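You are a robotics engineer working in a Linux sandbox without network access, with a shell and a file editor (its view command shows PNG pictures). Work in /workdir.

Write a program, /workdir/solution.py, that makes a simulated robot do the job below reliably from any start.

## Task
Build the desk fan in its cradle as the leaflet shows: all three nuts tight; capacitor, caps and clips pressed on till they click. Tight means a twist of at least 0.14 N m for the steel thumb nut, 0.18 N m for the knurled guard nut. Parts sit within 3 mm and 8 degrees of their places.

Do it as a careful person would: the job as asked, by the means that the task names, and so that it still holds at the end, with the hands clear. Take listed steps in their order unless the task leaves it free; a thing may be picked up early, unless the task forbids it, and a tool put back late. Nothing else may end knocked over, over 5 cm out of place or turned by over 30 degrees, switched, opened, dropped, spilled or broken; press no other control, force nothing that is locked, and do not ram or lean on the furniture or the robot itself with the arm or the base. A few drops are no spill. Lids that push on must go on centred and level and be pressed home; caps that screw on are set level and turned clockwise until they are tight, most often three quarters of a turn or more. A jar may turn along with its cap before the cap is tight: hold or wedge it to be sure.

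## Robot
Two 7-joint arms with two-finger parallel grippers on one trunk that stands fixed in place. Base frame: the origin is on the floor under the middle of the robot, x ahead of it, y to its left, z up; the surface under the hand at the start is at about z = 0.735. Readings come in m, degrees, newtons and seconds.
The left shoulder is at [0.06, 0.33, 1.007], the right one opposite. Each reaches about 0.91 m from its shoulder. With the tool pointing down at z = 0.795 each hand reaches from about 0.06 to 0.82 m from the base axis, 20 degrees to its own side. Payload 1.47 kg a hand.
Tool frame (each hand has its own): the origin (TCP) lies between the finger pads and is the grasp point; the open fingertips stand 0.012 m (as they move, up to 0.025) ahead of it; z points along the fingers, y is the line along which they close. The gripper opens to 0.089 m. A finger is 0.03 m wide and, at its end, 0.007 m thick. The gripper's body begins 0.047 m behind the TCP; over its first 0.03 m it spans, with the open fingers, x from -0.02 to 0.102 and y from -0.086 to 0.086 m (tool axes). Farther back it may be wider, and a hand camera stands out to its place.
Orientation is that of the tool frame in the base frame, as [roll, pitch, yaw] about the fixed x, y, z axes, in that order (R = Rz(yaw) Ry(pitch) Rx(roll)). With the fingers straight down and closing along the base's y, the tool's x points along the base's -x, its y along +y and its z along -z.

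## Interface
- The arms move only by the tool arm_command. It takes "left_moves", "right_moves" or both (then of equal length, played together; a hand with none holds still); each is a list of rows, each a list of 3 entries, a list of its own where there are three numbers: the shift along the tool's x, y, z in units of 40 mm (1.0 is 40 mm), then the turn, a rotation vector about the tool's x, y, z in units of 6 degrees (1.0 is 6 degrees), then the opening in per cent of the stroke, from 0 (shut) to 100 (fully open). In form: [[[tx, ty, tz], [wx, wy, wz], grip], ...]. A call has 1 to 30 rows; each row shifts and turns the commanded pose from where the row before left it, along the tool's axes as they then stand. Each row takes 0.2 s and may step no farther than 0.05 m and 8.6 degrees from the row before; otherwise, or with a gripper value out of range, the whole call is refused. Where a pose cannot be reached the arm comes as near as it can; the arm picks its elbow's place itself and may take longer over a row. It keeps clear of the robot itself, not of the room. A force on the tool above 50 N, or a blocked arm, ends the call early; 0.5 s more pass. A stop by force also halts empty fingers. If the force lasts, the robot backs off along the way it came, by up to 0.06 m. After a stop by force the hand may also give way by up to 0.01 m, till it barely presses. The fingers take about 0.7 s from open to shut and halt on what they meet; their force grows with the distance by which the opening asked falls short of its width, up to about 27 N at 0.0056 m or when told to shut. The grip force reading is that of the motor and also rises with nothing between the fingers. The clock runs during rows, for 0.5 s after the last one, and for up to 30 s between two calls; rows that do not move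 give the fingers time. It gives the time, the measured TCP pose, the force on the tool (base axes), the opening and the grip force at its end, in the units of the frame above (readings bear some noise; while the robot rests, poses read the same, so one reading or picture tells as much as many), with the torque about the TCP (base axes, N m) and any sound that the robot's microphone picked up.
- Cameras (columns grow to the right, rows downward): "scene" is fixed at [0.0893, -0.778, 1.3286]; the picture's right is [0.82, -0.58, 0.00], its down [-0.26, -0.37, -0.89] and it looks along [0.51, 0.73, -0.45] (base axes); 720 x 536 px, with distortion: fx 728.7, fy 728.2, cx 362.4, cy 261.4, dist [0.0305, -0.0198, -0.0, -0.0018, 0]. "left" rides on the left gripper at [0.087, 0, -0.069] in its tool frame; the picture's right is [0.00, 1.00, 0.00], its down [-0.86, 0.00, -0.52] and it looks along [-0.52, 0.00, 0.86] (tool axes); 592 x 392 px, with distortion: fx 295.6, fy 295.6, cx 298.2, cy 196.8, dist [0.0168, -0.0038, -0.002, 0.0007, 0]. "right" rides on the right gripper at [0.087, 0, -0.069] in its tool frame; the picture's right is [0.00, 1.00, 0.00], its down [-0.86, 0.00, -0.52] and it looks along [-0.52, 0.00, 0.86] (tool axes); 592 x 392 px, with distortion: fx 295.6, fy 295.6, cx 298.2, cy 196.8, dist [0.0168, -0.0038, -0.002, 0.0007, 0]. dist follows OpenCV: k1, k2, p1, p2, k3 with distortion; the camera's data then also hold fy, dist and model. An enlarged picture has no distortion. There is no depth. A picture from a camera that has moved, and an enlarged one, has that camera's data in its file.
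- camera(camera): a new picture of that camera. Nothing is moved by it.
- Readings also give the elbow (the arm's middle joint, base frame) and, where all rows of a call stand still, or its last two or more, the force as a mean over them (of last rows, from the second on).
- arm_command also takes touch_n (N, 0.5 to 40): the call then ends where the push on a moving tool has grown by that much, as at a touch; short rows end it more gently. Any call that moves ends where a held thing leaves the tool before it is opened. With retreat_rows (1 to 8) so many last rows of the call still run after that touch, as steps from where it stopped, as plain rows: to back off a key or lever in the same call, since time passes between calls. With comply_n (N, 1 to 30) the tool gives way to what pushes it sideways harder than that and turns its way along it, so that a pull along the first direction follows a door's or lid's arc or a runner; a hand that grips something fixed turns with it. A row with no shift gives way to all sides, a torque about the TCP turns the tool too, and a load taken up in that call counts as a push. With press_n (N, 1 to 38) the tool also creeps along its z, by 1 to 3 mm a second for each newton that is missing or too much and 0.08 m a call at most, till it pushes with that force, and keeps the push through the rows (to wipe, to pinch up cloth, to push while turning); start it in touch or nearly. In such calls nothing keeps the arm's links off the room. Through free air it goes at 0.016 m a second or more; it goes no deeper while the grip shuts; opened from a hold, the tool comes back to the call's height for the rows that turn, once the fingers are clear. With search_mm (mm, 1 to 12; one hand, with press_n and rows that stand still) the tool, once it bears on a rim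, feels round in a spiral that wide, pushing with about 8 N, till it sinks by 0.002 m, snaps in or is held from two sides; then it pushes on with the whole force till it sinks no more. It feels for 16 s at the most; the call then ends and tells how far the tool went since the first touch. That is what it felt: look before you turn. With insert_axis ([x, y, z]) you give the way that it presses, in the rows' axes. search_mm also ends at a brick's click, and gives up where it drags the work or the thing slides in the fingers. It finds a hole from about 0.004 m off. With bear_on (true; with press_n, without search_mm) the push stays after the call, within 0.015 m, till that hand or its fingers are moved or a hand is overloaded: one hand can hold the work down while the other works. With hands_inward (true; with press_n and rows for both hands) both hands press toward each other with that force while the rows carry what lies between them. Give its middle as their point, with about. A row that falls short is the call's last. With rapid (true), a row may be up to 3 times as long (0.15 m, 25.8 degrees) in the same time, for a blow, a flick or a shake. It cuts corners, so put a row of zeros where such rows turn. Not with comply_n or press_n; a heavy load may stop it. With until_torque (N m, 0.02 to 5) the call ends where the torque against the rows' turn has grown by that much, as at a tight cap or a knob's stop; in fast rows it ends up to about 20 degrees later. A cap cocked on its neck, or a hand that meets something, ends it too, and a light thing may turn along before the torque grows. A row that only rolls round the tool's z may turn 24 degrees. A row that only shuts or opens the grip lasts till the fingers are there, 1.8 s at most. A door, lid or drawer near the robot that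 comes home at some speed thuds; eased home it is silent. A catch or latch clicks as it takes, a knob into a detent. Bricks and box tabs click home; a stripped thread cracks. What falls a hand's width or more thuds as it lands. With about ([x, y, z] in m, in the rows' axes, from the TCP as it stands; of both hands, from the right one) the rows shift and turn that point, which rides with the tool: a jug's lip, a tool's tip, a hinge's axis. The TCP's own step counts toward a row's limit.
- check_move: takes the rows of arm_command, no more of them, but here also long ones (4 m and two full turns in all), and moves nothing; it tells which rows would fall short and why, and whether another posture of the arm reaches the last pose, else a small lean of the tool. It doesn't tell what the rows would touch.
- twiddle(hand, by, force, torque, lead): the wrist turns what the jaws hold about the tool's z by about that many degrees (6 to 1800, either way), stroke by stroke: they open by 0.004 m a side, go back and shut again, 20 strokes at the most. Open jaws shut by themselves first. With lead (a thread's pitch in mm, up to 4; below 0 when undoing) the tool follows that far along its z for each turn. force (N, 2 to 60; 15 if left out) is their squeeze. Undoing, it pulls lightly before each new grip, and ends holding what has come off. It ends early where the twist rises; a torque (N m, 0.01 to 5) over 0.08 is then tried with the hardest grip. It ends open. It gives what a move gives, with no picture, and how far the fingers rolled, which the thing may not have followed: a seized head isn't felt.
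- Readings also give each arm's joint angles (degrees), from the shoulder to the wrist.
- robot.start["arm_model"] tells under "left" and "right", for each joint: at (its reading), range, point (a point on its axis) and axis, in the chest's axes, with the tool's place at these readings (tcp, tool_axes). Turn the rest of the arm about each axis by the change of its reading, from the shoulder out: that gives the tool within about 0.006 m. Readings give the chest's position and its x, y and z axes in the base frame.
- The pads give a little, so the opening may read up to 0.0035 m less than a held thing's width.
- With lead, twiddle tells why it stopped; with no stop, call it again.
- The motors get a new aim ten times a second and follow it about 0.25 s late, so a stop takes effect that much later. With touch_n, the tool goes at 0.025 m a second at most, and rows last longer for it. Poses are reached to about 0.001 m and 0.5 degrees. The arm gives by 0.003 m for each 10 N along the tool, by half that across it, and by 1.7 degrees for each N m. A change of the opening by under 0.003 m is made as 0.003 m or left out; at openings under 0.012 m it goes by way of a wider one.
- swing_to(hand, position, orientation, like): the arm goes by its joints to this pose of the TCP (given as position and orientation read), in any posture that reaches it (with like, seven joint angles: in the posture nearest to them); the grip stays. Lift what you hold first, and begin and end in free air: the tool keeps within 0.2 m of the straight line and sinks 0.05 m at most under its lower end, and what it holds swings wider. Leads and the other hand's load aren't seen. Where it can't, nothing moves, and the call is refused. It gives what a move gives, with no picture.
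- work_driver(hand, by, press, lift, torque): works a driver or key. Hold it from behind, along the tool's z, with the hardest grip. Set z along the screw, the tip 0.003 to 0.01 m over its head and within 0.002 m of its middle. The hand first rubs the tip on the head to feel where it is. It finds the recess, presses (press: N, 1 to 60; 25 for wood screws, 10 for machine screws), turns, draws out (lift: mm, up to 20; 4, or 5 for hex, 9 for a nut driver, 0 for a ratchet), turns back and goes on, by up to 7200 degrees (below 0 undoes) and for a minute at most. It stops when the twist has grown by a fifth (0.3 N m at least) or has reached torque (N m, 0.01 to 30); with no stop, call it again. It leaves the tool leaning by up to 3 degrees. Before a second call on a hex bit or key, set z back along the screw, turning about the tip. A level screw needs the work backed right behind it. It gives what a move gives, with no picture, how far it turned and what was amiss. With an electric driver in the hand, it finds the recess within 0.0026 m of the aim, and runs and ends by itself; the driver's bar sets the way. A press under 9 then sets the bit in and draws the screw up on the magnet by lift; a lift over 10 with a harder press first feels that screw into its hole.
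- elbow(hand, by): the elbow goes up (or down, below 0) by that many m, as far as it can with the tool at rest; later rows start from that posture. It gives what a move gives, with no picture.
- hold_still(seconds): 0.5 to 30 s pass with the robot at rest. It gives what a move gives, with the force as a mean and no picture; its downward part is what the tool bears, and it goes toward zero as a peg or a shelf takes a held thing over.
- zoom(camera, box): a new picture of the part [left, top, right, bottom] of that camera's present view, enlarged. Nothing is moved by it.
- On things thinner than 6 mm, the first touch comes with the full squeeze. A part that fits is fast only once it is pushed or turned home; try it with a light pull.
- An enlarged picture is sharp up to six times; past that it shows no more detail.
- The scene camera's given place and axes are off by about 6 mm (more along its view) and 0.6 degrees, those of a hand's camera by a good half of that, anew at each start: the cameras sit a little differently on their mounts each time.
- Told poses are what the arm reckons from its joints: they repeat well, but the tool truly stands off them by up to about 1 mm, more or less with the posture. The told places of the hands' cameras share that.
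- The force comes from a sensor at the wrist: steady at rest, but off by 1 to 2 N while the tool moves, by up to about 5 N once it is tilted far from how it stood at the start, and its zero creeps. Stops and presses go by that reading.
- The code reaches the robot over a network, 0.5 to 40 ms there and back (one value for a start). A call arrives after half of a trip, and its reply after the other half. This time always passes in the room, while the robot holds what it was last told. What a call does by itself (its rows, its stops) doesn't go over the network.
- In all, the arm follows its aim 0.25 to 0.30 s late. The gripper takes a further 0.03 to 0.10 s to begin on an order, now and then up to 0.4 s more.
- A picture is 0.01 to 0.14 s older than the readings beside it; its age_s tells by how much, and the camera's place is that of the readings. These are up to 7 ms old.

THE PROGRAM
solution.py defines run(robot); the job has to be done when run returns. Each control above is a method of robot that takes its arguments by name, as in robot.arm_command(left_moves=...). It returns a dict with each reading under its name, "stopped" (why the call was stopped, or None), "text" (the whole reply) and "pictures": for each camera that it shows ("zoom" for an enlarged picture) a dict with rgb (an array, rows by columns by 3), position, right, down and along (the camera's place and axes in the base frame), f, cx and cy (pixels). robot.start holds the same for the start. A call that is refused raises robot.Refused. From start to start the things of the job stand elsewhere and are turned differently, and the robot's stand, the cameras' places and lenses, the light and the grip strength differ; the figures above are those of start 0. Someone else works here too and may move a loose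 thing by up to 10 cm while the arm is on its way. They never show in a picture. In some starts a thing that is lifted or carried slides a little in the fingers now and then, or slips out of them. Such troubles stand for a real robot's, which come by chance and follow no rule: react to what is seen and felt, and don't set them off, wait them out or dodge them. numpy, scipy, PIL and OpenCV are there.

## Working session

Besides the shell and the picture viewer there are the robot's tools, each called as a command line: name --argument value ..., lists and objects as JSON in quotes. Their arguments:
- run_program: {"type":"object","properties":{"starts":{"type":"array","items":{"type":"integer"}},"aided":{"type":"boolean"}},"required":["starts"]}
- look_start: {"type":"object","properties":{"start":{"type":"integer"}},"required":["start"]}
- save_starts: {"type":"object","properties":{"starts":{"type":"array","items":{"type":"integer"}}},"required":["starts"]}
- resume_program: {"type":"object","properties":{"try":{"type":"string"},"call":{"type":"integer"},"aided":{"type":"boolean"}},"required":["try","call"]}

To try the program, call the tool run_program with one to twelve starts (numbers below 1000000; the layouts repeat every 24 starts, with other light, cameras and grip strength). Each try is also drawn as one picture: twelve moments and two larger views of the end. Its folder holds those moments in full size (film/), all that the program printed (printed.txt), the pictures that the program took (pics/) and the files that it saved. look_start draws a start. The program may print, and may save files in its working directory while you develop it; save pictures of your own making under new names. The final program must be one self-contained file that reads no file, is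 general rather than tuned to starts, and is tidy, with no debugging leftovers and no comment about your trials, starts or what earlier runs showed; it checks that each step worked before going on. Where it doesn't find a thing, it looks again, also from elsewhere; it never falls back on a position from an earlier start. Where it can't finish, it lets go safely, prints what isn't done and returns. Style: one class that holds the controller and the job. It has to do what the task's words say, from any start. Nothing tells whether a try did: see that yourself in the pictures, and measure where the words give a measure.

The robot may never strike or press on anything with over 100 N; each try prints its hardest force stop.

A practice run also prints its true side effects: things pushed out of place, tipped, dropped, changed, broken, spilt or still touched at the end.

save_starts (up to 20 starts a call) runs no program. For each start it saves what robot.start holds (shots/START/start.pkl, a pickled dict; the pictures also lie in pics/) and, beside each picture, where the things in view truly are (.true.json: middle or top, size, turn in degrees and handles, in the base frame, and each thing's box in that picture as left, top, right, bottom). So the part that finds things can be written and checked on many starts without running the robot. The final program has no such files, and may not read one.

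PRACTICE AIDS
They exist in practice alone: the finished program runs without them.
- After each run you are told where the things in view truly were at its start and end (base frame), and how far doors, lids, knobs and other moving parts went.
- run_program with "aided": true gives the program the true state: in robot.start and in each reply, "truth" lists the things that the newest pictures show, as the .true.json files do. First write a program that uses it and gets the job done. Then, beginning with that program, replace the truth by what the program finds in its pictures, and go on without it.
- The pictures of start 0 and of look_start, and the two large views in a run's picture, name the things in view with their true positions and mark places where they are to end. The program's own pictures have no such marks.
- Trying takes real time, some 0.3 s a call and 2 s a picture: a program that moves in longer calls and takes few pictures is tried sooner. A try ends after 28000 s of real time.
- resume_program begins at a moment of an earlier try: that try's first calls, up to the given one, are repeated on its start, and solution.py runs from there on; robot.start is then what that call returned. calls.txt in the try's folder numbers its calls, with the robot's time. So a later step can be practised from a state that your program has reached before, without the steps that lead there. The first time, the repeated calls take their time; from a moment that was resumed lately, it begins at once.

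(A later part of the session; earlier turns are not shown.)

```bash
cd /workdir; dev/mk; cp -r src /tmp/src_033; cat dev/tail.py | head -120
```

```text
# ======== dev tail
import pickle, json, os, time, traceback
cv2.setNumThreads(1)
np.set_printoptions(precision=1, suppress=True, linewidth=200)
_log = open('log.txt', 'w', buffering=1)
def L(*a): _log.write(' '.join(f'{x:.2f}' if isinstance(x, float) else str(x) for x in a) + '\n')
_K = {k.name: k for k in LOOSE + [CRADLE]}
class Spy:
    def __init__(s, r, n=0): s.r, s.n, s.start, s.Refused = r, n, r.start, r.Refused
    def __getattr__(s, name):
        def call(**kw):
            s.n += 1
            out = getattr(s.r, name)(**kw)
            if out.get('truth') and name == 'zoom': _T.append(out['truth'])
            if name not in ('zoom', 'camera', 'check_move'):
                h = kw.get('hand') or ('left' if 'left_moves' in kw else 'right')
                opt = {k: v for k, v in kw.items() if k not in ('left_moves', 'right_moves', 'like', 'position', 'orientation', 'hand', 'insert_axis')}
                extra = {k: v for k, v in out.items() if k not in ('text', 'pictures', 'truth', 'clock', 'stopped', 'chest position', 'chest axes', 'stops so far') and not k.startswith(('left', 'right', 'stopped'))}
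                L(f'    #{s.n}', name[:5], h[0], len(kw.get(h + '_moves', [])), opt or '', 't', out['clock'], np.array(out[h + '_position']) * 1000, 'F', out[h + '_contact_force'], 'T', out[h + '_ft_torque'][2], 'az', round(out[h + '_orientation'][2]), 'j3', round(out[h + '_joint angles'][2]), 'w', round(out[h + '_width'] * 1000, 1), out[h + '_gripper_force'], (out['stopped'] or '').replace('it sank and bears again, or is held from two sides', 'SANK').replace('the force on the tool changed by as much as was asked', 'TOUCH').split('; the commanded')[0], extra or '')
                if name == 'twiddle': L('      ', ' | '.join(x for x in out['text'].split('\n') if not x.startswith(('left_', 'right_', 'chest', 'clock'))))
            elif out.get('heard'): L('HEARD in zoom', out['heard'])
            return out
        return call
class P(pickle.Pickler):
    def persistent_id(s, o): return o.name if isinstance(o, Record) and hasattr(o, 'spot') else None
class U(pickle.Unpickler):
    def persistent_load(s, n): return _K[n]
def checkpoint(b, name):
    for t in b.things: t.__dict__.pop('picture', None)
    d = {k: v for k, v in b.__dict__.items() if k not in ('robot', 'setbacks')}; d['n'] = b.robot.n
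    P(open(f'ck_{name}.pkl', 'wb')).dump(d); L(f'== checkpoint {name} call {b.robot.n}')
_fit, _count, _B = fit, [0], [None]
def fit(pictures, shape, pose, freedom, reach=3.0, others=(), **kw):
    show = kw.pop('show', 0); out, sup = show or _fit(pictures, shape, pose, freedom, reach, others, **kw); kw['show'] = show
    if traceback.extract_stack()[-2].name not in ('likeness', 'hunt', '_ret', '<listcomp>', '<genexpr>', 'missing') or kw.pop('show', 0):
        ax = kw.get('axes', np.eye(3)); kind = next((k for k in _K.values() if k.shape is shape), None); _count[0] += 1
        pv = apply(inverse(pose), kw['pivot']) if kw.get('pivot') is not None else shape.middle
        rel = apply(inverse(_B[0].cradle.pose), out[:3, 3]) * 1000
        L(f'  fit{_count[0]}', next(f.name for f in traceback.extract_stack()[::-1] if f.name not in ('fit', 'refit', 'best_fit', '_wu')), kind and kind.name, 'sup', float(sup), 'col', float(colour_share(pictures, kind, out, others)) if kind else '', 'd', (apply(out, pv) - apply(pose, pv)) @ ax * 1000, rotation_vector(out @ inverse(pose)) @ ax, 'at', rel, 'slant', float(slant(out)))
        p = pictures[-1]; im = p.rgb[:, :, ::-1].astype('u1').copy()
        for u in outline(p, shape, out, others)[1]: cv2.circle(im, tuple(int(a * 16) for a in u), 14, (255, 0, 255), -1, cv2.LINE_AA, 4)
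        cv2.imwrite(f'f{_count[0]:03d}.jpg', im)
        P(open(f'f{_count[0]:03d}.pkl', 'wb')).dump(dict(pic={k: (v.astype('u1') if k == 'rgb' else v) for k, v in p.__dict__.items() if k not in ('tone', 'slopes', 'masks')}, kind=kind, pose=pose, out=out, others=[Record(kind=o.kind, pose=o.pose) for o in others], cradle=_B[0].cradle.pose))
    return out, sup
_best_fit = best_fit
def best_fit(pictures, shape, poses, *a, **k): return fit(pictures, shape, poses[0], *a, **k, show=_best_fit(pictures, shape, poses, *a, **k))
_weigh = FanBuilder.weigh_up
def _wu(self, hand):
    t = self.load[hand]; h0 = t.held; t0 = time.time(); out = _weigh(self, hand); d = difference(h0, t.held)
    if not out or np.abs(d).max() > 2.5: L('  SLID', t.kind.name, out, float(t.support), d, f'{time.time() - t0:.0f}s')
    return out
FanBuilder.weigh_up = _wu
def _wrap(name, show):
    f = getattr(FanBuilder, name)
    def g(self, *a, **k):
        t0 = time.time(); out = f(self, *a, **k); L(' ', name, f'{time.time() - t0:.0f}s', *show(self, a, out)); return out
    setattr(FanBuilder, name, g)
_wrap('insert', lambda b, a, o: ['height', b.height(a[1].hand) * 1000])
_wrap('plan_relay', lambda b, a, o: [a[1].kind.name, o and (o.goal[:2, 3] * 1000, round(slant(o.goal)))])
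_wrap('calibrate', lambda b, a, o: [a[0], o[:3, 3] * 1000, float(bearing(o[:3, 0])), b.mount[a[0]][:3, 3] * 1000, rotation_vector(b.mount[a[0]]).round(2).tolist()])
_ns = [0]
def _stock(b, a, o):
    _ns[0] += 1
    P(open(f'survey{_ns[0]}.pkl', 'wb')).dump(dict(things=b.things, pics=[{k: (v.astype('u1') if k == 'rgb' else v) for k, v in p.__dict__.items() if k not in ('tone', 'slopes', 'masks')} for p in a[0]]))
    return ['; '.join(f'{t.kind.name} {t.score:.2f} {(centre(t)[:2] * 1000).round()} {slant(t.pose):.0f}' for t in b.things if not t.seated)]
_wrap('take_stock', _stock)
_T = []
def _dump(ps): return [{k: (v.astype('u1') if k == 'rgb' else v) for k, v in p.__dict__.items() if k not in ('tone', 'slopes', 'masks')} for p in ps]
_nh = [0]; _hunt = FanBuilder.hunt
def _h(self, pictures, kind, places):
    t0 = time.time(); out = _hunt(self, pictures, kind, places); _nh[0] += 1
    P(open(f'hunt{_nh[0]}.pkl', 'wb')).dump(dict(things=self.things, pics=_dump(pictures), kind=kind, places=places, out=out, truth=_truth(self, kind), lost=self.__dict__.get('_lost')))
    L(f'  hunt{_nh[0]}', kind.name, len(pictures), f'{time.time() - t0:.0f}s', '; '.join(f'{t.score:.2f} {(apply(inverse(self.cradle.pose), centre(t)) * 1000).round()} s{slant(t.pose):.0f}' for t in out[:3]))
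    return out
FanBuilder.hunt = _h
def _truth(b, kind):
    word = {'rear guard': 'rear', 'front guard': 'front', 'guard nut': 'guard nut', 'guard clip': 'clip', 'badge cap': 'badge', 'spinner cap': 'spinner'}.get(kind.name, kind.name.split()[-1])
    if kind is NUT: word = 'thumb nut'
    seen = {}
    for T in _T:
        for t in (T['things'] if isinstance(T, dict) else T):
            if word in t['name'] and all(np.linalg.norm(centre(o) - t['centre']) > 0.008 for o in b.things if o.kind is kind): seen = t
    return seen
_retrieve = FanBuilder.retrieve
def _ret(self, kind, pictures, *a):
    n = len(self.things); _retrieve(self, kind, pictures, *a)
    got = self.things.pop() if len(self.things) > n else None; t = _truth(self, kind)
    L('  RETRIEVE', kind.name, got and ((apply(inverse(self.cradle.pose), centre(got)) * 1000).round(), round(slant(got.pose)), round(float(got.score), 2)), 'TRUE', t and ((apply(inverse(self.cradle.pose), t['centre']) * 1000).round(), t.get('tilt'), t.get('yaw')))
    tilt = t and t.get('tilt', 0)
    if t and _cfg.get('help') and (not got or np.linalg.norm(centre(got) - t['centre']) > 0.006 or min(abs(slant(got.pose) - tilt), abs(180 - slant(got.pose) - tilt) + 999 * (not reversible(kind))) > 15):
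        c = np.array(t['centre']) + (TABLE - 0.735) * UP; close = self.circle_round(c, max(kind.shape.radius + 0.012, 0.03)); others = self.others(Record(pose=frame(c)))
        R = [turn(tilt * heading(a)) @ turn(y * UP) for a in range(0, 360, 15)[:1 + 99 * (5 < tilt < 175)] for y in range(0, kind.period or 1, 10)]
        S = best_seeds(close, kind, [frame(c - r @ kind.shape.middle, r) for r in R], np.zeros((1, 3)), 1.5 * MM)[:6]
        pose, sup = max([fit(close, kind.shape, s, [2, 2, 2, 3, 3, 8], 3, others) for s in S], key=lambda r: r[1])
        _nh[0] += 1; got = loose(kind, pose, sup); self.read_label(close, got)
        P(open(f'hunt{_nh[0]}.pkl', 'wb')).dump(dict(things=self.things, pics=_dump(close), kind=kind, places=[c], out=[got], truth=t))
        L(f'  HELPED hunt{_nh[0]}', float(sup), round(slant(got.pose)))
    if got: self.things.append(got)
FanBuilder.retrieve = _ret
_recover = FanBuilder.recover
def _rec(self, step):
    _T.clear(); self._lost = self.errand and self.errand.pose; _recover(self, step)
FanBuilder.recover = _rec
_play = FanBuilder.play; _rng = np.random.default_rng(); _drops = {}
def _pl(self, hand, rows, **options):
    load = self.load[hand]
    if load and _cfg.get('drop') and len(JOB) - len(self.steps_left()) >= _cfg.get('from', 0) and load.kind.name not in _cfg.get('spare', '') and not options and self.opening[hand] == 0 and all(np.ndim(r) for r in rows) and _drops.get(id(self.steps_left()[0]), 0) < _cfg.get('most', 1):
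        near = [np.linalg.norm((r @ load.held - self.cradle.pose)[:2, 3]) < 0.04 + load.kind.shape.radius for r in rows]
        hits = [k for k in range(len(rows)) if _rng.random() < _cfg['drop'] * (1 + _cfg.get('near', 0) * near[k])]
        if hits:
            k = hits[0]; key = id(self.steps_left()[0]); _drops[key] = _drops.get(key, 0) + 1
            L('  DROP', load.kind.name, 'at', (apply(inverse(self.cradle.pose), (rows[k] @ load.held)[:3, 3]) * 1000).round(), 'row', k, 'of', len(rows))
            part, steps, before = rows[:k + 3], [], self.aim[hand]
            for j, row in enumerate(part + [part[-1]] * 2):
                st = inverse(before) @ row; before = row
                steps.append([(st[:3, 3] / 0.04).tolist(), (rotation_vector(st) / 6).tolist(), 100 * (load.width + 0.008) / STROKE if j >= k else 0.0])
            while steps: self.note(self.robot.arm_command(**{hand + '_moves': steps[:30]})); steps = steps[30:]
            self.aim[hand] = before; self.load[hand] = None; _play(self, hand, [shifted(before, 0.01 * UP)]); load.pose = before @ load.held
```

run_program --starts '[72,74,75,76,77,79,80,81]'

```text
start 72: the program ran to its end; ended at 2364 s after 1094 calls; force stops 0; side effects: none; picture: runs/033_start72/film.png
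truly, at the start (base frame, m): bronze bush middle [0.345, 0.213, 0.741], turned 150.0 degrees; oil wick ring middle [0.541, -0.021, 0.739], turned 175.0 degrees; motor stator middle [0.409, -0.156, 0.753], turned 39.0 degrees; motor rotor middle [0.702, 0.096, 0.795], turned -148.0 degrees; thrust collar middle [0.762, 0.054, 0.74], turned 48.0 degrees; spacer sleeve middle [0.52, 0.049, 0.741], turned -14.0 degrees; spacer sleeve middle [0.558, -0.291, 0.741], turned 50.0 degrees; motor end bell middle [0.644, -0.093, 0.754], turned 175.0 degrees; rear fan guard middle [0.76, 0.298, 0.757], turned -90.0 degrees; fan propeller middle [0.585, 0.335, 0.744], turned -90.0 degrees; front fan guard middle [0.75, -0.229, 0.754], turned 0.0 degrees; steel thumb nut middle [0.605, 0.149, 0.741], turned -62.0 degrees; steel thumb nut middle [0.784, 0.004, 0.741], turned 4.0 degrees; motor capacitor middle [0.709, 0.004, 0.743], turned -63.0 degrees; knurled guard nut middle [0.547, 0.234, 0.74], turned -88.0 degrees; spinner cap middle [0.52, 0.131, 0.742], turned -53.0 degrees
truly, at the end (base frame, m): bronze bush middle [0.64, 0.043, 0.762], turned 142.0 degrees; oil wick ring middle [0.64, 0.043, 0.76], turned 65.0 degrees; motor stator middle [0.641, 0.043, 0.785], turned 90.0 degrees; motor rotor middle [0.64, 0.043, 0.817], turned -146.0 degrees; thrust collar middle [0.64, 0.043, 0.8], turned 30.0 degrees; spacer sleeve middle [0.64, 0.092, 0.801], turned -99.0 degrees; motor end bell middle [0.641, 0.043, 0.826], turned -90.0 degrees; rear fan guard middle [0.64, 0.043, 0.853], turned -90.0 degrees; fan propeller middle [0.64, 0.033, 0.857], turned -91.0 degrees; front fan guard middle [0.641, 0.043, 0.88], turned 90.0 degrees; steel thumb nut middle [0.64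, 0.091, 0.818], turned -122.0 degrees; motor capacitor middle [0.59, 0.043, 0.763], turned -90.0 degrees; knurled guard nut middle [0.641, 0.043, 0.839], turned -114.0 degrees; spinner cap middle [0.64, 0.043, 0.874], turned 153.0 degrees; rim clip middle [0.64, 0.139, 0.872], turned 171.0 degrees; rim clip middle [0.64, -0.053, 0.872], turned 166.0 degrees
Setback: the capacitor is not where it was.
Setback: the capacitor did not stay as it was set down.
Setback: the bronze bush would not go home.
Setback: the thrust collar has turned too far in the fingers.
Setback: the thrust collar has turned too far in the fingers.
Setback: the spacer sleeve would not go home.
Setback: the propeller would not go home.
Setback: the propeller has turned too far in the fingers.
The fan is built.

start 74: the program ran to its end; ended at 2797 s after 1135 calls; force stops 0; side effects: none; picture: runs/033_start74/film.png
truly, at the start (base frame, m): bronze bush middle [0.651, -0.057, 0.741], turned -98.0 degrees; oil wick ring middle [0.523, -0.015, 0.739], turned -96.0 degrees; motor stator middle [0.443, 0.062, 0.753], turned 78.0 degrees; motor rotor middle [0.566, -0.021, 0.795], turned -117.0 degrees; thrust collar middle [0.701, -0.122, 0.74], turned -30.0 degrees; spacer sleeve middle [0.445, -0.024, 0.741], turned 170.0 degrees; spacer sleeve middle [0.594, -0.068, 0.741], turned -114.0 degrees; motor end bell middle [0.469, -0.217, 0.754], turned 25.0 degrees; rear fan guard middle [0.75, 0.312, 0.757], turned -91.0 degrees; fan propeller middle [0.455, 0.325, 0.744], turned -59.0 degrees; front fan guard middle [0.736, -0.256, 0.754], turned -6.0 degrees; steel thumb nut middle [0.513, -0.301, 0.741], turned 113.0 degrees; steel thumb nut middle [0.377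, -0.327, 0.741], turned 69.0 degrees; motor capacitor middle [0.799, 0.168, 0.743], turned -138.0 degrees; knurled guard nut middle [0.582, 0.29, 0.74], turned -24.0 degrees; spinner cap middle [0.767, 0.04, 0.742], turned 55.0 degrees
truly, at the end (base frame, m): bronze bush middle [0.64, 0.043, 0.762], turned -165.0 degrees; oil wick ring middle [0.64, 0.043, 0.76], turned -48.0 degrees; motor stator middle [0.641, 0.043, 0.785], turned 90.0 degrees; motor rotor middle [0.641, 0.043, 0.817], turned -117.0 degrees; thrust collar middle [0.641, 0.043, 0.8], turned -17.0 degrees; spacer sleeve middle [0.64, 0.091, 0.801], turned 139.0 degrees; spacer sleeve middle [0.64, -0.004, 0.801], turned -94.0 degrees; motor end bell middle [0.541, -0.078, 0.755], turned 127.0 degrees; rear fan guard middle [0.75, 0.312, 0.757], turned -91.0 degrees; fan propeller middle [0.455, 0.325, 0.744], turned -59.0 degrees; front fan guard middle [0.736, -0.256, 0.754], turned -6.0 degrees; steel thumb nut middle [0.513, -0.301, 0.741], turned 113.0 degrees; steel thumb nut middle [0.377, -0.327, 0.741], turned 69.0 degrees; motor capacitor middle [0.39, 0.182, 0.748], turned 0.0 degrees; knurled guard nut middle [0.582, 0.29, 0.74], turned -24.0 degrees; spinner cap middle [0.37, -0.06, 0.742], turned 10.0 degrees
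Setback: the bronze bush has slipped out of the fingers.
Setback: the end bell has slipped out of the fingers.
Setback: there is no room to take the end bell.
Setback: there is no room to take the end bell.
Setback: there is no room to take the end bell.
Setback: there is no room to take the end bell.
Setback: there is no room to take the end bell.
Setback: the end bell was not found.
Setback: the end bell was not found.
Stopped: the end bell could not be fitted. Not fitted: end bell, thumb nut, thumb nut, capacitor, rear guard, guard nut, propeller, spinner cap, front guard, guard clip, guard clip, badge cap

start 75: the program ran to its end; ended at 1316 s after 695 calls; force stops 0; side effects: none; picture: runs/033_start75/film.png
truly, at the start (base frame, m): bronze bush middle [0.766, 0.136, 0.741], turned 67.0 degrees; oil wick ring middle [0.473, 0.179, 0.739], turned -87.0 degrees; motor stator middle [0.483, -0.042, 0.753], turned -5.0 degrees; motor rotor middle [0.775, 0.048, 0.752], turned -88.0 degrees; thrust collar middle [0.617, 0.229, 0.74], turned -30.0 degrees; spacer sleeve middle [0.562, 0.21, 0.741], turned 61.0 degrees; spacer sleeve middle [0.591, -0.03, 0.741], turned 116.0 degrees; motor end bell middle [0.397, -0.142, 0.754], turned -178.0 degrees; rear fan guard middle [0.76, 0.348, 0.757], turned -90.0 degrees; fan propeller middle [0.584, 0.348, 0.744], turned -98.0 degrees; front fan guard middle [0.729, -0.148, 0.754], turned -5.0 degrees; steel thumb nut middle [0.532, -0.17, 0.741], turned -176.0 degrees; steel thumb nut middle [0.464, -0.242, 0.741], turned 131.0 degrees; motor capacitor middle [0.426, 0.278, 0.743], turned 125.0 degrees; knurled guard nut middle [0.404, 0.137, 0.74], turned -163.0 degrees; spinner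 cap middle [0.702, 0.202, 0.742], turned 138.0 degrees
truly, at the end (base frame, m): bronze bush middle [0.64, 0.093, 0.762], turned 49.0 degrees; oil wick ring middle [0.64, 0.094, 0.76], turned -119.0 degrees; motor stator middle [0.64, 0.094, 0.785], turned 90.0 degrees; motor rotor middle [0.639, 0.093, 0.817], turned -101.0 degrees; thrust collar middle [0.639, 0.093, 0.8], turned -27.0 degrees; spacer sleeve middle [0.64, 0.142, 0.801], turned 11.0 degrees; spacer sleeve middle [0.64, 0.045, 0.801], turned 81.0 degrees; motor end bell middle [0.639, 0.093, 0.826], turned -90.0 degrees; rear fan guard middle [0.64, 0.094, 0.853], turned -90.0 degrees; fan propeller middle [0.639, 0.083, 0.857], turned -90.0 degrees; front fan guard middle [0.641, 0.094, 0.88], turned 90.0 degrees; steel thumb nut middle [0.64, 0.141, 0.818], turned 142.0 degrees; steel thumb nut middle [0.64, 0.045, 0.818], turned 146.0 degrees; motor capacitor middle [0.59, 0.093, 0.763], turned 90.0 degrees; knurled guard nut middle [0.639, 0.093, 0.839], turned -158.0 degrees; spinner cap middle [0.639, 0.093, 0.874], turned 123.0 degrees
Setback: the bronze bush is not between the fingers.
The fan is built.

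start 76: the program ran to its end; ended at 1224 s after 675 calls; force stops 0; side effects: none; picture: runs/033_start76/film.png
truly, at the start (base frame, m): bronze bush middle [0.707, 0.074, 0.741], turned 17.0 degrees; oil wick ring middle [0.577, 0.195, 0.739], turned 40.0 degrees; motor stator middle [0.525, -0.122, 0.753], turned 0.0 degrees; motor rotor middle [0.72, -0.032, 0.795], turned -87.0 degrees; thrust collar middle [0.507, -0.22, 0.74], turned 24.0 degrees; spacer sleeve middle [0.627, 0.132, 0.741], turned 86.0 degrees; spacer sleeve middle [0.557, -0.247, 0.741], turned -157.0 degrees; motor end bell middle [0.361, -0.085, 0.754], turned -114.0 degrees; rear fan guard middle [0.708, 0.304, 0.757], turned -91.0 degrees; fan propeller middle [0.31, 0.182, 0.744], turned 51.0 degrees; front fan guard middle [0.7, -0.229, 0.754], turned 0.0 degrees; steel thumb nut middle [0.486, 0.005, 0.741], turned -118.0 degrees; steel thumb nut middle [0.701, -0.083, 0.741], turned 33.0 degrees; motor capacitor middle [0.493, 0.212, 0.743], turned -87.0 degrees; knurled guard nut middle [0.463, 0.065, 0.74], turned 132.0 degrees; spinner cap middle [0.524, 0.138, 0.742], turned 33.0 degrees
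truly, at the end (base frame, m): bronze bush middle [0.59, 0.043, 0.762], turned 6.0 degrees; oil wick ring middle [0.591, 0.043, 0.76], turned 9.0 degrees; motor stator middle [0.59, 0.044, 0.785], turned 90.0 degrees; thrust collar middle [0.59, 0.044, 0.8], turned 48.0 degrees; spacer sleeve middle [0.59, 0.091, 0.801], turned 116.0 degrees; spacer sleeve middle [0.59, -0.004, 0.801], turned -111.0 degrees; motor end bell middle [0.589, 0.043, 0.826], turned -90.0 degrees; rear fan guard middle [0.59, 0.044, 0.853], turned -90.0 degrees; fan propeller middle [0.598, 0.048, 0.857], turned 31.0 degrees; front fan guard middle [0.591, 0.045, 0.88], turned 90.0 degrees; steel thumb nut middle [0.59, 0.091, 0.818], turned -174.0 degrees; steel thumb nut middle [0.59, -0.005, 0.818], turned 56.0 degrees; motor capacitor middle [0.54, 0.043, 0.763], turned 90.0 degrees; knurled guard nut middle [0.589, 0.043, 0.839], turned -133.0 degrees; spinner cap middle [0.59, 0.044, 0.874], turned -27.0 degrees; rim clip middle [0.59, 0.14, 0.872], turned 135.0 degrees
The fan is built.

start 77: the program ran to its end; ended at 1807 s after 981 calls; force stops 0; side effects: none; picture: runs/033_start77/film.png
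truly, at the start (base frame, m): bronze bush middle [0.513, -0.08, 0.741], turned 13.0 degrees; oil wick ring middle [0.667, -0.082, 0.739], turned -119.0 degrees; motor stator middle [0.502, -0.27, 0.753], turned -177.0 degrees; motor rotor middle [0.732, -0.091, 0.752], turned 93.0 degrees; thrust collar middle [0.685, -0.204, 0.74], turned -53.0 degrees; spacer sleeve middle [0.481, 0.024, 0.741], turned -22.0 degrees; spacer sleeve middle [0.406, -0.446, 0.741], turned -45.0 degrees; motor end bell middle [0.298, -0.244, 0.754], turned -165.0 degrees; rear fan guard middle [0.683, 0.213, 0.757], turned -93.0 degrees; fan propeller middle [0.4, 0.236, 0.744], turned -85.0 degrees; front fan guard middle [0.695, -0.326, 0.754], turned 2.0 degrees; steel thumb nut middle [0.523, -0.166, 0.741], turned -11.0 degrees; steel thumb nut middle [0.383, -0.097, 0.741], turned -164.0 degrees; motor capacitor middle [0.503, 0.125, 0.743], turned 11.0 degrees; knurled guard nut middle [0.315, 0.011, 0.74], turned 48.0 degrees; spinner cap middle [0.66, 0.023, 0.742], turned 78.0 degrees
truly, at the end (base frame, m): bronze bush middle [0.59, -0.057, 0.762], turned 18.0 degrees; oil wick ring middle [0.59, -0.057, 0.76], turned -73.0 degrees; motor stator middle [0.59, -0.057, 0.785], turned -90.0 degrees; motor rotor middle [0.591, -0.057, 0.817], turned -93.0 degrees; thrust collar middle [0.591, -0.057, 0.8], turned -46.0 degrees; spacer sleeve middle [0.59, -0.009, 0.801], turned 8.0 degrees; spacer sleeve middle [0.59, -0.105, 0.801], turned 35.0 degrees; motor end bell middle [0.59, -0.057, 0.826], turned -90.0 degrees; rear fan guard middle [0.59, -0.057, 0.853], turned -95.0 degrees; fan propeller middle [0.591, -0.067, 0.857], turned -90.0 degrees; front fan guard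 middle [0.591, -0.057, 0.88], turned 85.0 degrees; steel thumb nut middle [0.59, -0.105, 0.818], turned 12.0 degrees; steel thumb nut middle [0.59, -0.009, 0.818], turned -152.0 degrees; motor capacitor middle [0.54, -0.057, 0.763], turned -89.0 degrees; knurled guard nut middle [0.59, -0.057, 0.839], turned 54.0 degrees; spinner cap middle [0.591, -0.057, 0.874], turned 93.0 degrees
Setback: the fingers did not get down to the rotor.
Setback: the bronze bush has slipped out of the fingers.
Setback: the right hand did not get where it was sent.
Setback: the bronze bush was not found.
The fan is built.

start 79: the program ran to its end; ended at 1577 s after 813 calls; force stops 0; side effects: none; picture: runs/033_start79/film.png
truly, at the start (base frame, m): bronze bush middle [0.61, 0.063, 0.741], turned -86.0 degrees; oil wick ring middle [0.76, -0.145, 0.739], turned 29.0 degrees; motor stator middle [0.578, -0.276, 0.753], turned -76.0 degrees; motor rotor middle [0.601, -0.392, 0.795], turned 36.0 degrees; thrust collar middle [0.536, 0.178, 0.74], turned -138.0 degrees; spacer sleeve middle [0.758, -0.076, 0.741], turned -39.0 degrees; spacer sleeve middle [0.398, -0.274, 0.741], turned -87.0 degrees; motor end bell middle [0.513, -0.488, 0.754], turned -150.0 degrees; rear fan guard middle [0.849, 0.258, 0.757], turned 169.0 degrees; fan propeller middle [0.377, 0.124, 0.744], turned -156.0 degrees; front fan guard middle [0.75, -0.379, 0.754], turned 0.0 degrees; steel thumb nut middle [0.439, -0.318, 0.741], turned -73.0 degrees; steel thumb nut middle [0.714, -0.24, 0.741], turned -143.0 degrees; motor capacitor middle [0.654, 0.095, 0.743], turned 43.0 degrees; knurled guard nut middle [0.387, -0.007, 0.74], turned 17.0 degrees; spinner cap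 middle [0.584, 0.115, 0.742], turned -138.0 degrees
truly, at the end (base frame, m): bronze bush middle [0.64, -0.107, 0.762], turned -76.0 degrees; oil wick ring middle [0.64, -0.106, 0.76], turned 74.0 degrees; motor stator middle [0.641, -0.107, 0.785], turned -90.0 degrees; thrust collar middle [0.641, -0.106, 0.8], turned -160.0 degrees; spacer sleeve middle [0.641, -0.154, 0.801], turned -52.0 degrees; motor end bell middle [0.64, -0.107, 0.826], turned -89.0 degrees; rear fan guard middle [0.64, -0.107, 0.853], turned 90.0 degrees; fan propeller middle [0.632, -0.101, 0.857], turned 151.0 degrees; front fan guard middle [0.641, -0.107, 0.88], turned 90.0 degrees; steel thumb nut middle [0.64, -0.155, 0.818], turned -37.0 degrees; steel thumb nut middle [0.64, -0.059, 0.818], turned -123.0 degrees; motor capacitor middle [0.59, -0.107, 0.763], turned 90.0 degrees; knurled guard nut middle [0.64, -0.107, 0.839], turned -23.0 degrees; spinner cap middle [0.64, -0.106, 0.874], turned -168.0 degrees; rim clip middle [0.64, -0.203, 0.872], turned -38.0 degrees; rim clip middle [0.641, -0.011, 0.872], turned -69.0 degrees
Setback: the capacitor is not between the fingers.
Setback: the stator has slipped out of the fingers.
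Setback: the propeller has slipped out of the fingers.
Setback: the badge cap did not click.
The fan is built.

start 80: the program ran to its end; ended at 1345 s after 727 calls; force stops 0; side effects: none; picture: runs/033_start80/film.png
truly, at the start (base frame, m): bronze bush middle [0.734, -0.103, 0.741], turned -2.0 degrees; oil wick ring middle [0.759, 0.025, 0.739], turned 91.0 degrees; motor stator middle [0.466, -0.136, 0.753], turned 102.0 degrees; motor rotor middle [0.836, -0.025, 0.795], turned 15.0 degrees; thrust collar middle [0.375, -0.106, 0.74], turned -126.0 degrees; spacer sleeve middle [0.615, 0.058, 0.741], turned -59.0 degrees; spacer sleeve middle [0.787, -0.019, 0.741], turned 42.0 degrees; motor end bell middle [0.651, -0.218, 0.754], turned 4.0 degrees; rear fan guard middle [0.735, 0.321, 0.757], turned 82.0 degrees; fan propeller middle [0.496, 0.305, 0.744], turned 118.0 degrees; front fan guard middle [0.851, -0.249, 0.754], turned 9.0 degrees; steel thumb nut middle [0.542, -0.181, 0.741], turned -111.0 degrees; steel thumb nut middle [0.526, -0.283, 0.741], turned -81.0 degrees; motor capacitor middle [0.546, 0.048, 0.743], turned -162.0 degrees; knurled guard nut middle [0.639, 0.139, 0.74], turned -118.0 degrees; spinner cap middle [0.531, 0.128, 0.742], turned 24.0 degrees
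truly, at the end (base frame, m): oil wick ring middle [0.69, 0.043, 0.76], turned 46.0 degrees; motor stator middle [0.69, 0.043, 0.785], turned 90.0 degrees; motor rotor middle [0.69, 0.043, 0.817], turned 45.0 degrees; thrust collar middle [0.69, 0.042, 0.8], turned -121.0 degrees; spacer sleeve middle [0.69, 0.091, 0.801], turned 165.0 degrees; spacer sleeve middle [0.69, -0.005, 0.801], turned 44.0 degrees; motor end bell middle [0.69, 0.042, 0.826], turned 90.0 degrees; rear fan guard middle [0.691, 0.043, 0.853], turned 90.0 degrees; fan propeller middle [0.681, 0.048, 0.857], turned 150.0 degrees; front fan guard middle [0.691, 0.043, 0.88], turned 90.0 degrees; steel thumb nut middle [0.69, 0.091, 0.818], turned -153.0 degrees; motor capacitor middle [0.64, 0.043, 0.763], turned 90.0 degrees; knurled guard nut middle [0.69, 0.042, 0.839], turned -87.0 degrees; spinner cap middle [0.69, 0.043, 0.874], turned -21.0 degrees; rim clip middle [0.691, 0.139, 0.872], turned 96.0 degrees; rim clip middle [0.69, -0.053, 0.872], turned 13.0 degrees
Setback: the bronze bush is not between the fingers.
The fan is built.

start 81: the program ran to its end; ended at 1339 s after 718 calls; force stops 0; side effects: none; picture: runs/033_start81/film.png
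truly, at the start (base frame, m): bronze bush middle [0.583, 0.156, 0.741], turned -66.0 degrees; oil wick ring middle [0.682, 0.15, 0.739], turned -123.0 degrees; motor stator middle [0.673, -0.058, 0.753], turned -90.0 degrees; motor rotor middle [0.744, -0.004, 0.795], turned 76.0 degrees; thrust collar middle [0.385, -0.046, 0.74], turned 171.0 degrees; spacer sleeve middle [0.766, 0.09, 0.741], turned 129.0 degrees; spacer sleeve middle [0.444, 0.085, 0.741], turned -80.0 degrees; motor end bell middle [0.296, -0.197, 0.754], turned 117.0 degrees; rear fan guard middle [0.709, 0.313, 0.757], turned -90.0 degrees; fan propeller middle [0.387, 0.18, 0.744], turned 91.0 degrees; front fan guard middle [0.664, -0.255, 0.754], turned 7.0 degrees; steel thumb nut middle [0.354, -0.086, 0.741], turned -49.0 degrees; steel thumb nut middle [0.568, -0.381, 0.741], turned 87.0 degrees; motor capacitor middle [0.522, 0.142, 0.743], turned 128.0 degrees; knurled guard nut middle [0.442, 0.32, 0.74], turned 69.0 degrees; spinner cap middle [0.587, 0.258, 0.742], turned -25.0 degrees
truly, at the end (base frame, m): bronze bush middle [0.59, 0.043, 0.762], turned -64.0 degrees; oil wick ring middle [0.59, 0.044, 0.76], turned -151.0 degrees; motor stator middle [0.591, 0.044, 0.785], turned -90.0 degrees; motor rotor middle [0.59, 0.042, 0.817], turned 101.0 degrees; thrust collar middle [0.591, 0.042, 0.8], turned 165.0 degrees; spacer sleeve middle [0.59, 0.092, 0.801], turned 24.0 degrees; spacer sleeve middle [0.589, -0.005, 0.801], turned -110.0 degrees; motor end bell middle [0.59, 0.042, 0.826], turned 90.0 degrees; rear fan guard middle [0.59, 0.043, 0.853], turned -90.0 degrees; fan propeller middle [0.599, 0.047, 0.857], turned 30.0 degrees; front fan guard middle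 [0.591, 0.043, 0.88], turned 90.0 degrees; steel thumb nut middle [0.59, 0.091, 0.818], turned -66.0 degrees; steel thumb nut middle [0.59, -0.005, 0.818], turned -96.0 degrees; motor capacitor middle [0.54, 0.043, 0.763], turned -90.0 degrees; knurled guard nut middle [0.59, 0.042, 0.839], turned 31.0 degrees; spinner cap middle [0.59, 0.042, 0.874], turned -40.0 degrees
Setback: the guard clip did not click.
The fan is built.
```

```bash
cd /workdir; cat dev/ex; dev/ex 033_start74 | cut -c1-260 | head -120
```

```text
#!/bin/bash
# dev/ex run... : setbacks with their context only
for r in "$@"; do echo "== $r"; /workdir/dev/ev $r | grep -E -B1 "^!|RETRIEVE|Trace|Error|PRINT" | grep -v '^--' | cut -c1-${W:-130}; done
== 033_start74
 take bronze bush [652.1 -57.2 741 ] (right, 5.6, 0, 0, 7.3
! bronze bush has slipped out of the fingers.
 hunt2 bronze bush 5 9s 0.61 [-77 -6 7] s0; 0.21 [-76 0 23] s90; 0.10 [-52 1 23] s90
 RETRIEVE bronze bush (([-77., -6., 7]), 0, 0.61) TRUE {}
 take end bell [470.3 -217.7 754.6] (right, 2.7, 0, 0, 27.5
! end bell has slipped out of the fingers.
 hunt8 end bell 1 5s 
 RETRIEVE end bell (([-120., 100., 21]), 113, 0.3) TRUE {}
!re is no room to take the end bell.
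 hunt13 end bell 16 11s 0.32 [1 -2 89] s3; 0.19 [-125 -212 43] s107
 RETRIEVE end bell (([-120., 100., 21]), 113, 0.32) TRUE {}
!re is no room to take the end bell.
 hunt18 end bell 16 11s 0.31 [1 -2 89] s3; 0.13 [-124 -209 38] s78
 RETRIEVE end bell (([-120., 100., 22]), 112, 0.33) TRUE {}
!re is no room to take the end bell.
 hunt24 end bell 1 7s 
 RETRIEVE end bell (([-120., 100., 21]), 113, 0.32) TRUE {}
!re is no room to take the end bell.
 hunt30 end bell 1 7s 0.14 [-159 -213 86] s90
 RETRIEVE end bell (([-120., 100., 22]), 113, 0.3) TRUE {}
!re is no room to take the end bell.
 hunt36 end bell 1 8s 
 RETRIEVE end bell None TRUE {}
! end bell was not found.
 hunt40 end bell 1 7s 
 RETRIEVE end bell None TRUE {}
! end bell was not found.
PRINT Stopped: the end bell could not be fitted Not fitted: end bell, thumb nut, thumb nut, capacitor, rear guard, guard nut, prop
```

```bash
cd /workdir; cat src/g_look.py
```

```text
    # ------------------------------------------------------------ looking

    def picture(self, hand, box):
        shot = self.robot.zoom(camera=hand, box=[int(side) for side in box])["pictures"]["zoom"]
        told = shifted(camera_pose(shot), self.offset[hand])
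        self.tool[hand] = told @ inverse(CAMERA)
        picture = develop(shot, hand, self.tool[hand], self.width(hand), white_balance(self.lens[hand]))
        picture.told = told
        picture.pose = picture.told @ self.mount[hand]
        return picture

    def look(self, hand, point, radius):
        """An enlarged picture of all that lies within a radius of a point."""
        lens = self.lens[hand]
        local = apply(inverse(self.tool[hand] @ CAMERA @ self.mount[hand]), point)
        size = np.array(lens["rgb"].shape[1::-1])
        half = np.minimum(max(1.15 * lens["f"] * radius / local[2], 33) * np.array([1.25, 1]), size / 2)
        middle = np.clip(local[:2] / local[2] * lens["f"] + (lens["cx"], lens["cy"]), half, size - half)
        return self.picture(hand, np.round(np.r_[middle - half, middle + half]))

    def look_at(self, hand, kind, pose):
        return self.look(hand, apply(pose, kind.shape.middle), max(kind.shape.radius + 0.01, 0.03))

    def survey(self, places):
        """Pictures from high above places on the bench."""
        pictures, axes = [], tool_axes(0, -20)
        for hand in HANDS:
            for x, y in places:
                goal = frame((x, y, TABLE + 0.4) - axes @ CAMERA[:3, 3], axes)
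                if (y >= 0) != (hand == "left") or not self.reaches(hand, goal):
                    continue
                if self.cradle:
                    self.go_looking(hand, goal)
                else:
                    self.swing(hand, goal)
                pictures += [self.picture(hand, (left, 0, left + 300, 250)) for left in (30, 262)]
            if not self.cradle:
                self.park(hand)
        return pictures

    def circle_round(self, middle, radius):
        """Pictures, from several sides, of all that lies within a radius of a point."""
        def viewpoints(hand):
            outward = bearing(middle - self.shoulder[hand])
            for azimuth in (-150, -75, 0, 75, 150):
                tools = (facing(middle, outward + azimuth, *view) for view in product((8, -10, -31), (0.25, 0.32)))
                yield from islice((tool for tool in tools if self.can_hover(hand, tool)), 1)

        tours = {hand: list(viewpoints(hand)) for hand in HANDS if SIDE[hand] * middle[1] > -0.08}
        hand = max(tours, key=lambda hand: (len(tours[hand]), hand == self.working))
        tools = tours[hand][::1 if wrist_turn(self.shoulder[hand], self.aim[hand]) < 0 else -1]
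        return [self.look(self.go_looking(hand, tool), middle, radius) for tool in tools]

    def can_hover(self, hand, tool):
        return self.reaches(hand, tool) and not self.lifts(hand, [tool])[0]

    def go_looking(self, hand, tool):
        self.take_turn(hand)
        self.opening[hand] = STROKE
        self.travel(hand, tool)
        return hand

    def on_bench(self, points):
        if not self.cradle:
            return 0.35 < points[0] < 0.85 and abs(points[1]) < 0.3
        x, y, _ = apply(inverse(self.cradle.pose), points).T / MM
        taken = np.any([(x0 < x) & (x < x1) & (y0 < y) & (y < y1) for x0, x1, y0, y1, _, _ in NEIGHBOURS], axis=0)
        return (x > -520) & (x < 390) & (y > np.where(abs(x) < 210, -213, -300)) & (y < 390) & ~taken

    def find(self, pictures, kind):
        """The things of a kind that rest on the bench apart from the known ones, the likeliest first."""
        tree, sightings = cKDTree(self.cloud(self.things)), []

        def free(picture, point):
            sight = point + np.outer(np.linspace(-0.1, 0.4, 70), picture.pose[:3, 3] - point)
            return self.on_bench(point) and tree.query(sight, distance_upper_bound=5 * MM)[0].min() > 5 * MM

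        for picture, rest in product(pictures, kind.rests):
            for pose in search(picture, kind, resting(kind, rest), lambda point: free(picture, point)):
                pose, score, seen = likeness(picture, kind, pose, self.things)
                if score * seen > 0.25 and free(picture, apply(pose, kind.spot).mean(0)):
                    sightings.append(loose(kind, pose, score * seen))
        sightings = sorted(sightings, key=lambda thing: -thing.score)[:14]
        for thing in sightings:
            thing.score = agreement(pictures, thing, self.things)
        return distinct(sightings)

    def likely_places(self, pictures, kind, most, near):
        """Where on the bench, or on anything on it, the pictures hint at a part; `near` is a point and a radius."""
        tree, reach = cKDTree(self.cloud(self.things)), min(kind.shape.radius, 0.04)
        pace = max(3 * MM, reach / 5)
        ground = apply(self.cradle.pose, list(product(np.arange(-0.52, 0.39, pace), np.arange(-0.3, 0.39, pace), [0])))
        ground = ground[self.on_bench(ground) & (np.linalg.norm((ground - near[0])[:, :2], axis=1) < near[1])]
        beside = cKDTree(tree.data[:, :2]).query(ground[:, :2], distance_upper_bound=reach)[0] < reach
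        points = np.vstack([ground[beside | (z < reach)] + z * UP for z in np.arange(5 * MM, 0.19, pace)])
        gaps = tree.query(points, distance_upper_bound=reach + pace)[0]
        points = points[(gaps > 4 * MM) & (np.minimum(gaps, points[:, 2] - TABLE) < reach + pace)]
        votes, places = colour_votes(pictures, kind, points, self.things), []
        while len(places) < most and votes.max(initial=0) > 0.08:
            places.append(points[votes.argmax()])
            votes[np.linalg.norm(points - places[-1], axis=1) < 1.2 * reach] = 0
        return places

    def hunt(self, pictures, kind, places):
        """Fits a part, fallen any way up, near each of the places and on its peg; the likeliest come first."""
        spot, pace = kind.spot.mean(0), max(2.5 * MM, kind.shape.radius / 11)
        reach = kind.shape.radius if broad(kind) else min(kind.shape.radius, 0.03)
        grid = pace * np.array(list(product(range(-int(reach / pace), int(reach / pace) + 1), repeat=3)))
        grid, trials = grid[np.linalg.norm(grid, axis=1) <= reach], []
        for place in places:
            over_board = box_distance(BOARD[None], apply(inverse(self.cradle.pose), [place]) * (1, 1, 0))[0] == 0
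            rests = [spun(yaw) @ resting(kind, rest, TABLE + BOARD[5] * over_board)
                     for rest in tumbles(kind) for yaw in range(0, 360 if 90 in rest else kind.period or 1, 15)]
            rests = [shifted(rest, (place - apply(rest, spot)) * (1, 1, 0)) for rest in rests]
            trials.append((rests, grid[grid[:, 2] == 0], [4, 4, 0.5, 0, 0, 15], 0.04))
            leans = [frame(place - axes @ spot, axes) for axes in attitudes(kind)]
            trials.append((leans, grid, [4, 4, 4, 20, 20, 20], 0))
        step = self.steps_left()[0]
        if step.kind is kind:
            ends = [np.eye(4), upended(kind)][:1 + (UPSIDE_DOWN in tumbles(kind))]
            seeds = [self.seat(step) @ spun(yaw) @ end
                     for end in ends for yaw in range(0, kind.period or 1, 6)]
            heights = np.arange(0, step.entry - step.seat[2, 3] + 3 * MM, 2 * MM)
            trials.append((seeds, np.outer(heights, UP), [1, 1, 3, 4, 4, 4], 0.04))
        found = []
        for seeds, offsets, freedom, bonus in trials:
            others = self.others(Record(pose=seeds[0]))
            views = [picture for picture in pictures if in_view(picture, apply(seeds[0], [spot]))[0]]
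            for seed in best_seeds(views, kind, seeds, offsets, 0.6 * pace)[:4 * bool(views)]:
                pose, support = fit(views, kind.shape, seed, freedom, 1.1 * pace / MM, others)
                sunk = (pose - self.seat(step))[2, 3] < -4 * MM
                room = self.room(kind, pose, others) if freedom[0] > 1 else float(not sunk)
                found.append(loose(kind, pose, room * merit(views, kind, pose, support, others) + bonus))
        return distinct(thing for thing in found if self.on_bench(centre(thing)) and not self.known(thing))

    def room(self, kind, pose, others):
        """One where a part would be clear of the bench and of the other things, less where it would be in them."""
        skin = apply(pose, kind.shape.skin)
        sunk = [inside(other.kind.shape, apply(inverse(other.pose), skin)) for other in others]
        return 1 - 3 * np.any(sunk + [skin[:, 2] < TABLE - 2 * MM], axis=0).mean()

    def known(self, thing):
        """Whether a sighting is just one of the known things over again."""
        radius = thing.kind.shape.radius
        return any(np.linalg.norm(centre(other) - centre(thing)) < 0.6 * min(other.kind.shape.radius, radius)
                   for other in self.things if other.kind is thing.kind or not other.seated)

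    def sightings(self, kind, pictures, lost):
        """Close looks at where a part might be: first by the pictures at hand, then by new ones of all the bench."""
        tried, radius = [np.zeros(3)], kind.shape.radius
        for views in (None, *VIEWS)[not pictures:]:
            pictures = self.survey(views) if views else pictures
            near = (centre(lost), 0.15) if lost and not views else (centre(self.cradle), 1.0)
            places = self.likely_places(pictures, kind, 6 if radius < 0.03 else 2, near)
            for guess in distinct(self.find(pictures, kind) + self.hunt(pictures, kind, places))[:3]:
                if guess.score > 0.2 and np.linalg.norm(tried - centre(guess), axis=1).min() > 0.008:
                    tried.append(centre(guess))
                    close = self.circle_round(centre(guess), max(radius + 0.012, 0.03))
                    places = [apply(guess.pose, kind.spot).mean(0)]
                    places += self.likely_places(close, kind, 1, (centre(guess), radius + 0.02))
                    for thing in self.hunt(close, kind, places)[:1]:
                        self.read_label(close, thing)
                        yield thing

    def retrieve(self, kind, pictures, lost=None):
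        """Looks for a part that has fallen or been moved, till it is sure of it or has looked everywhere."""
        best = Record(score=0.3)
        for thing in self.sightings(kind, pictures, lost):
            best = max(best, thing, key=lambda thing: thing.score)
            if best.score > 0.42:
                break
        if best.score > 0.3:
            self.things.append(best)

    def calibrate(self, hand):
        """Looks at the cradle from all round, to learn how the camera sits and where this arm has the cradle."""
        middle, pictures = apply(self.cradle.pose, (0, 0, 0.035)), []
        outward = bearing(middle - self.shoulder[hand])
        for azimuth, tilt in ((-140, -15), (-80, 8), (-40, -31), (0, 8), (40, -31), (80, 8), (140, -15)):
            tool = facing(middle, outward + azimuth, tilt, 0.25)
            if self.can_hover(hand, tool):
                pictures.append(self.look(self.go_looking(hand, tool), middle, 0.08))
        pose = shifted(self.cradle.pose, (TABLE - self.cradle.pose[2, 3]) * UP)
        for reach in (9, 3):
            pose, support = fit(pictures, CRADLE.shape, pose, [9, 9, 0, 0, 0, 2], reach,
                                mount_freedom=[4, 4, 4, 0.4, 0.4, 0.4])
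        if support < 0.3:
            raise RuntimeError(f"the {hand} camera could not be calibrated on the cradle")
        self.mount[hand] = inverse(pictures[0].told) @ pictures[0].pose
        return pose

    def get_bearings(self):
        """Finds the cradle, makes both arms agree on its place, and finds the parts."""
        for hand in HANDS:
            self.park(hand)
        pictures = self.survey(VIEWS[0])
        found = self.find(pictures, CRADLE) or self.find(self.survey(VIEWS[1]), CRADLE)
        if not found:
            raise RuntimeError("the cradle was not found")
        self.cradle = found[0]
        self.cradle.seated, self.things = True, [self.cradle]
        seen = {hand: self.calibrate(hand) for hand in HANDS}
        self.cradle.pose = shifted(seen["left"], (seen["right"] - seen["left"])[:3, 3] / 2)
        for hand in HANDS:
            self.offset[hand] = (self.cradle.pose - seen[hand])[:3, 3]
            self.aim[hand] = shifted(self.aim[hand], self.offset[hand])
        self.note(self.reading)
        for picture in pictures:
            picture.pose = shifted(picture.told, self.offset[picture.hand]) @ self.mount[picture.hand]
        self.take_stock(pictures)

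    def take_stock(self, pictures):
        """Finds all of the parts."""
        for kind in LOOSE:
            self.things += self.find(pictures, kind)[:kind.count]
        for thing in self.things:
            if thing.kind is CAPACITOR:
                self.read_label(self.circle_round(centre(thing), 0.03), thing)
        for kind in (kind for kind in LOOSE if kind is not STAND):
            for _ in range(kind.count - sum(thing.kind is kind for thing in self.things)):
                self.retrieve(kind, pictures)

    def measure_twist(self):
        """Measures how far the rear guard has turned within the play of its key."""
        guard = self.seated(REAR_GUARD)
        pictures = self.circle_round(centre(guard), 0.115)
        poses = [guard.pose @ spun(yaw) for yaw in (0, -3, 3, -6, 6, -9, 9)]
        yaw = bearing(best_fit(pictures, REAR_GUARD.shape, poses, [1, 1, 2, 0, 0, 3], 3, self.others(guard))[0][:3, 0])
        guard.pose = upright(guard.pose[:3, 3], yaw)
        self.twist = wrap(yaw - bearing(self.cradle.pose[:3, 0]), 180)

    def missing(self, pictures, thing):
        """Whether a loose thing is gone from its place in the pictures that should show it."""
        others, shape = self.others(thing), thing.kind.shape
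        share, least = (0.25, 0.25) if broad(thing.kind) else (0.8, 0.38)
        points = apply(thing.pose, shape.points)
        views = [picture for picture in pictures if in_view(picture, points, others).mean() > share]
        supports = [fit([view], shape, thing.pose, [2, 2, 0.5, 0, 0, 2], 2.5, others)[1] for view in views]
        return len(views) > 1 and max(supports) < least * thing.kind.clarity

    def read_label(self, pictures, thing):
        """Tells the capacitor's top from its bottom by the lettering."""
        if thing.kind is CAPACITOR:
            poses = thing.pose, thing.pose @ upended(CAPACITOR)
            thing.pose = max(poses, key=lambda pose: lettering(pictures, pose, self.others(thing)))
```

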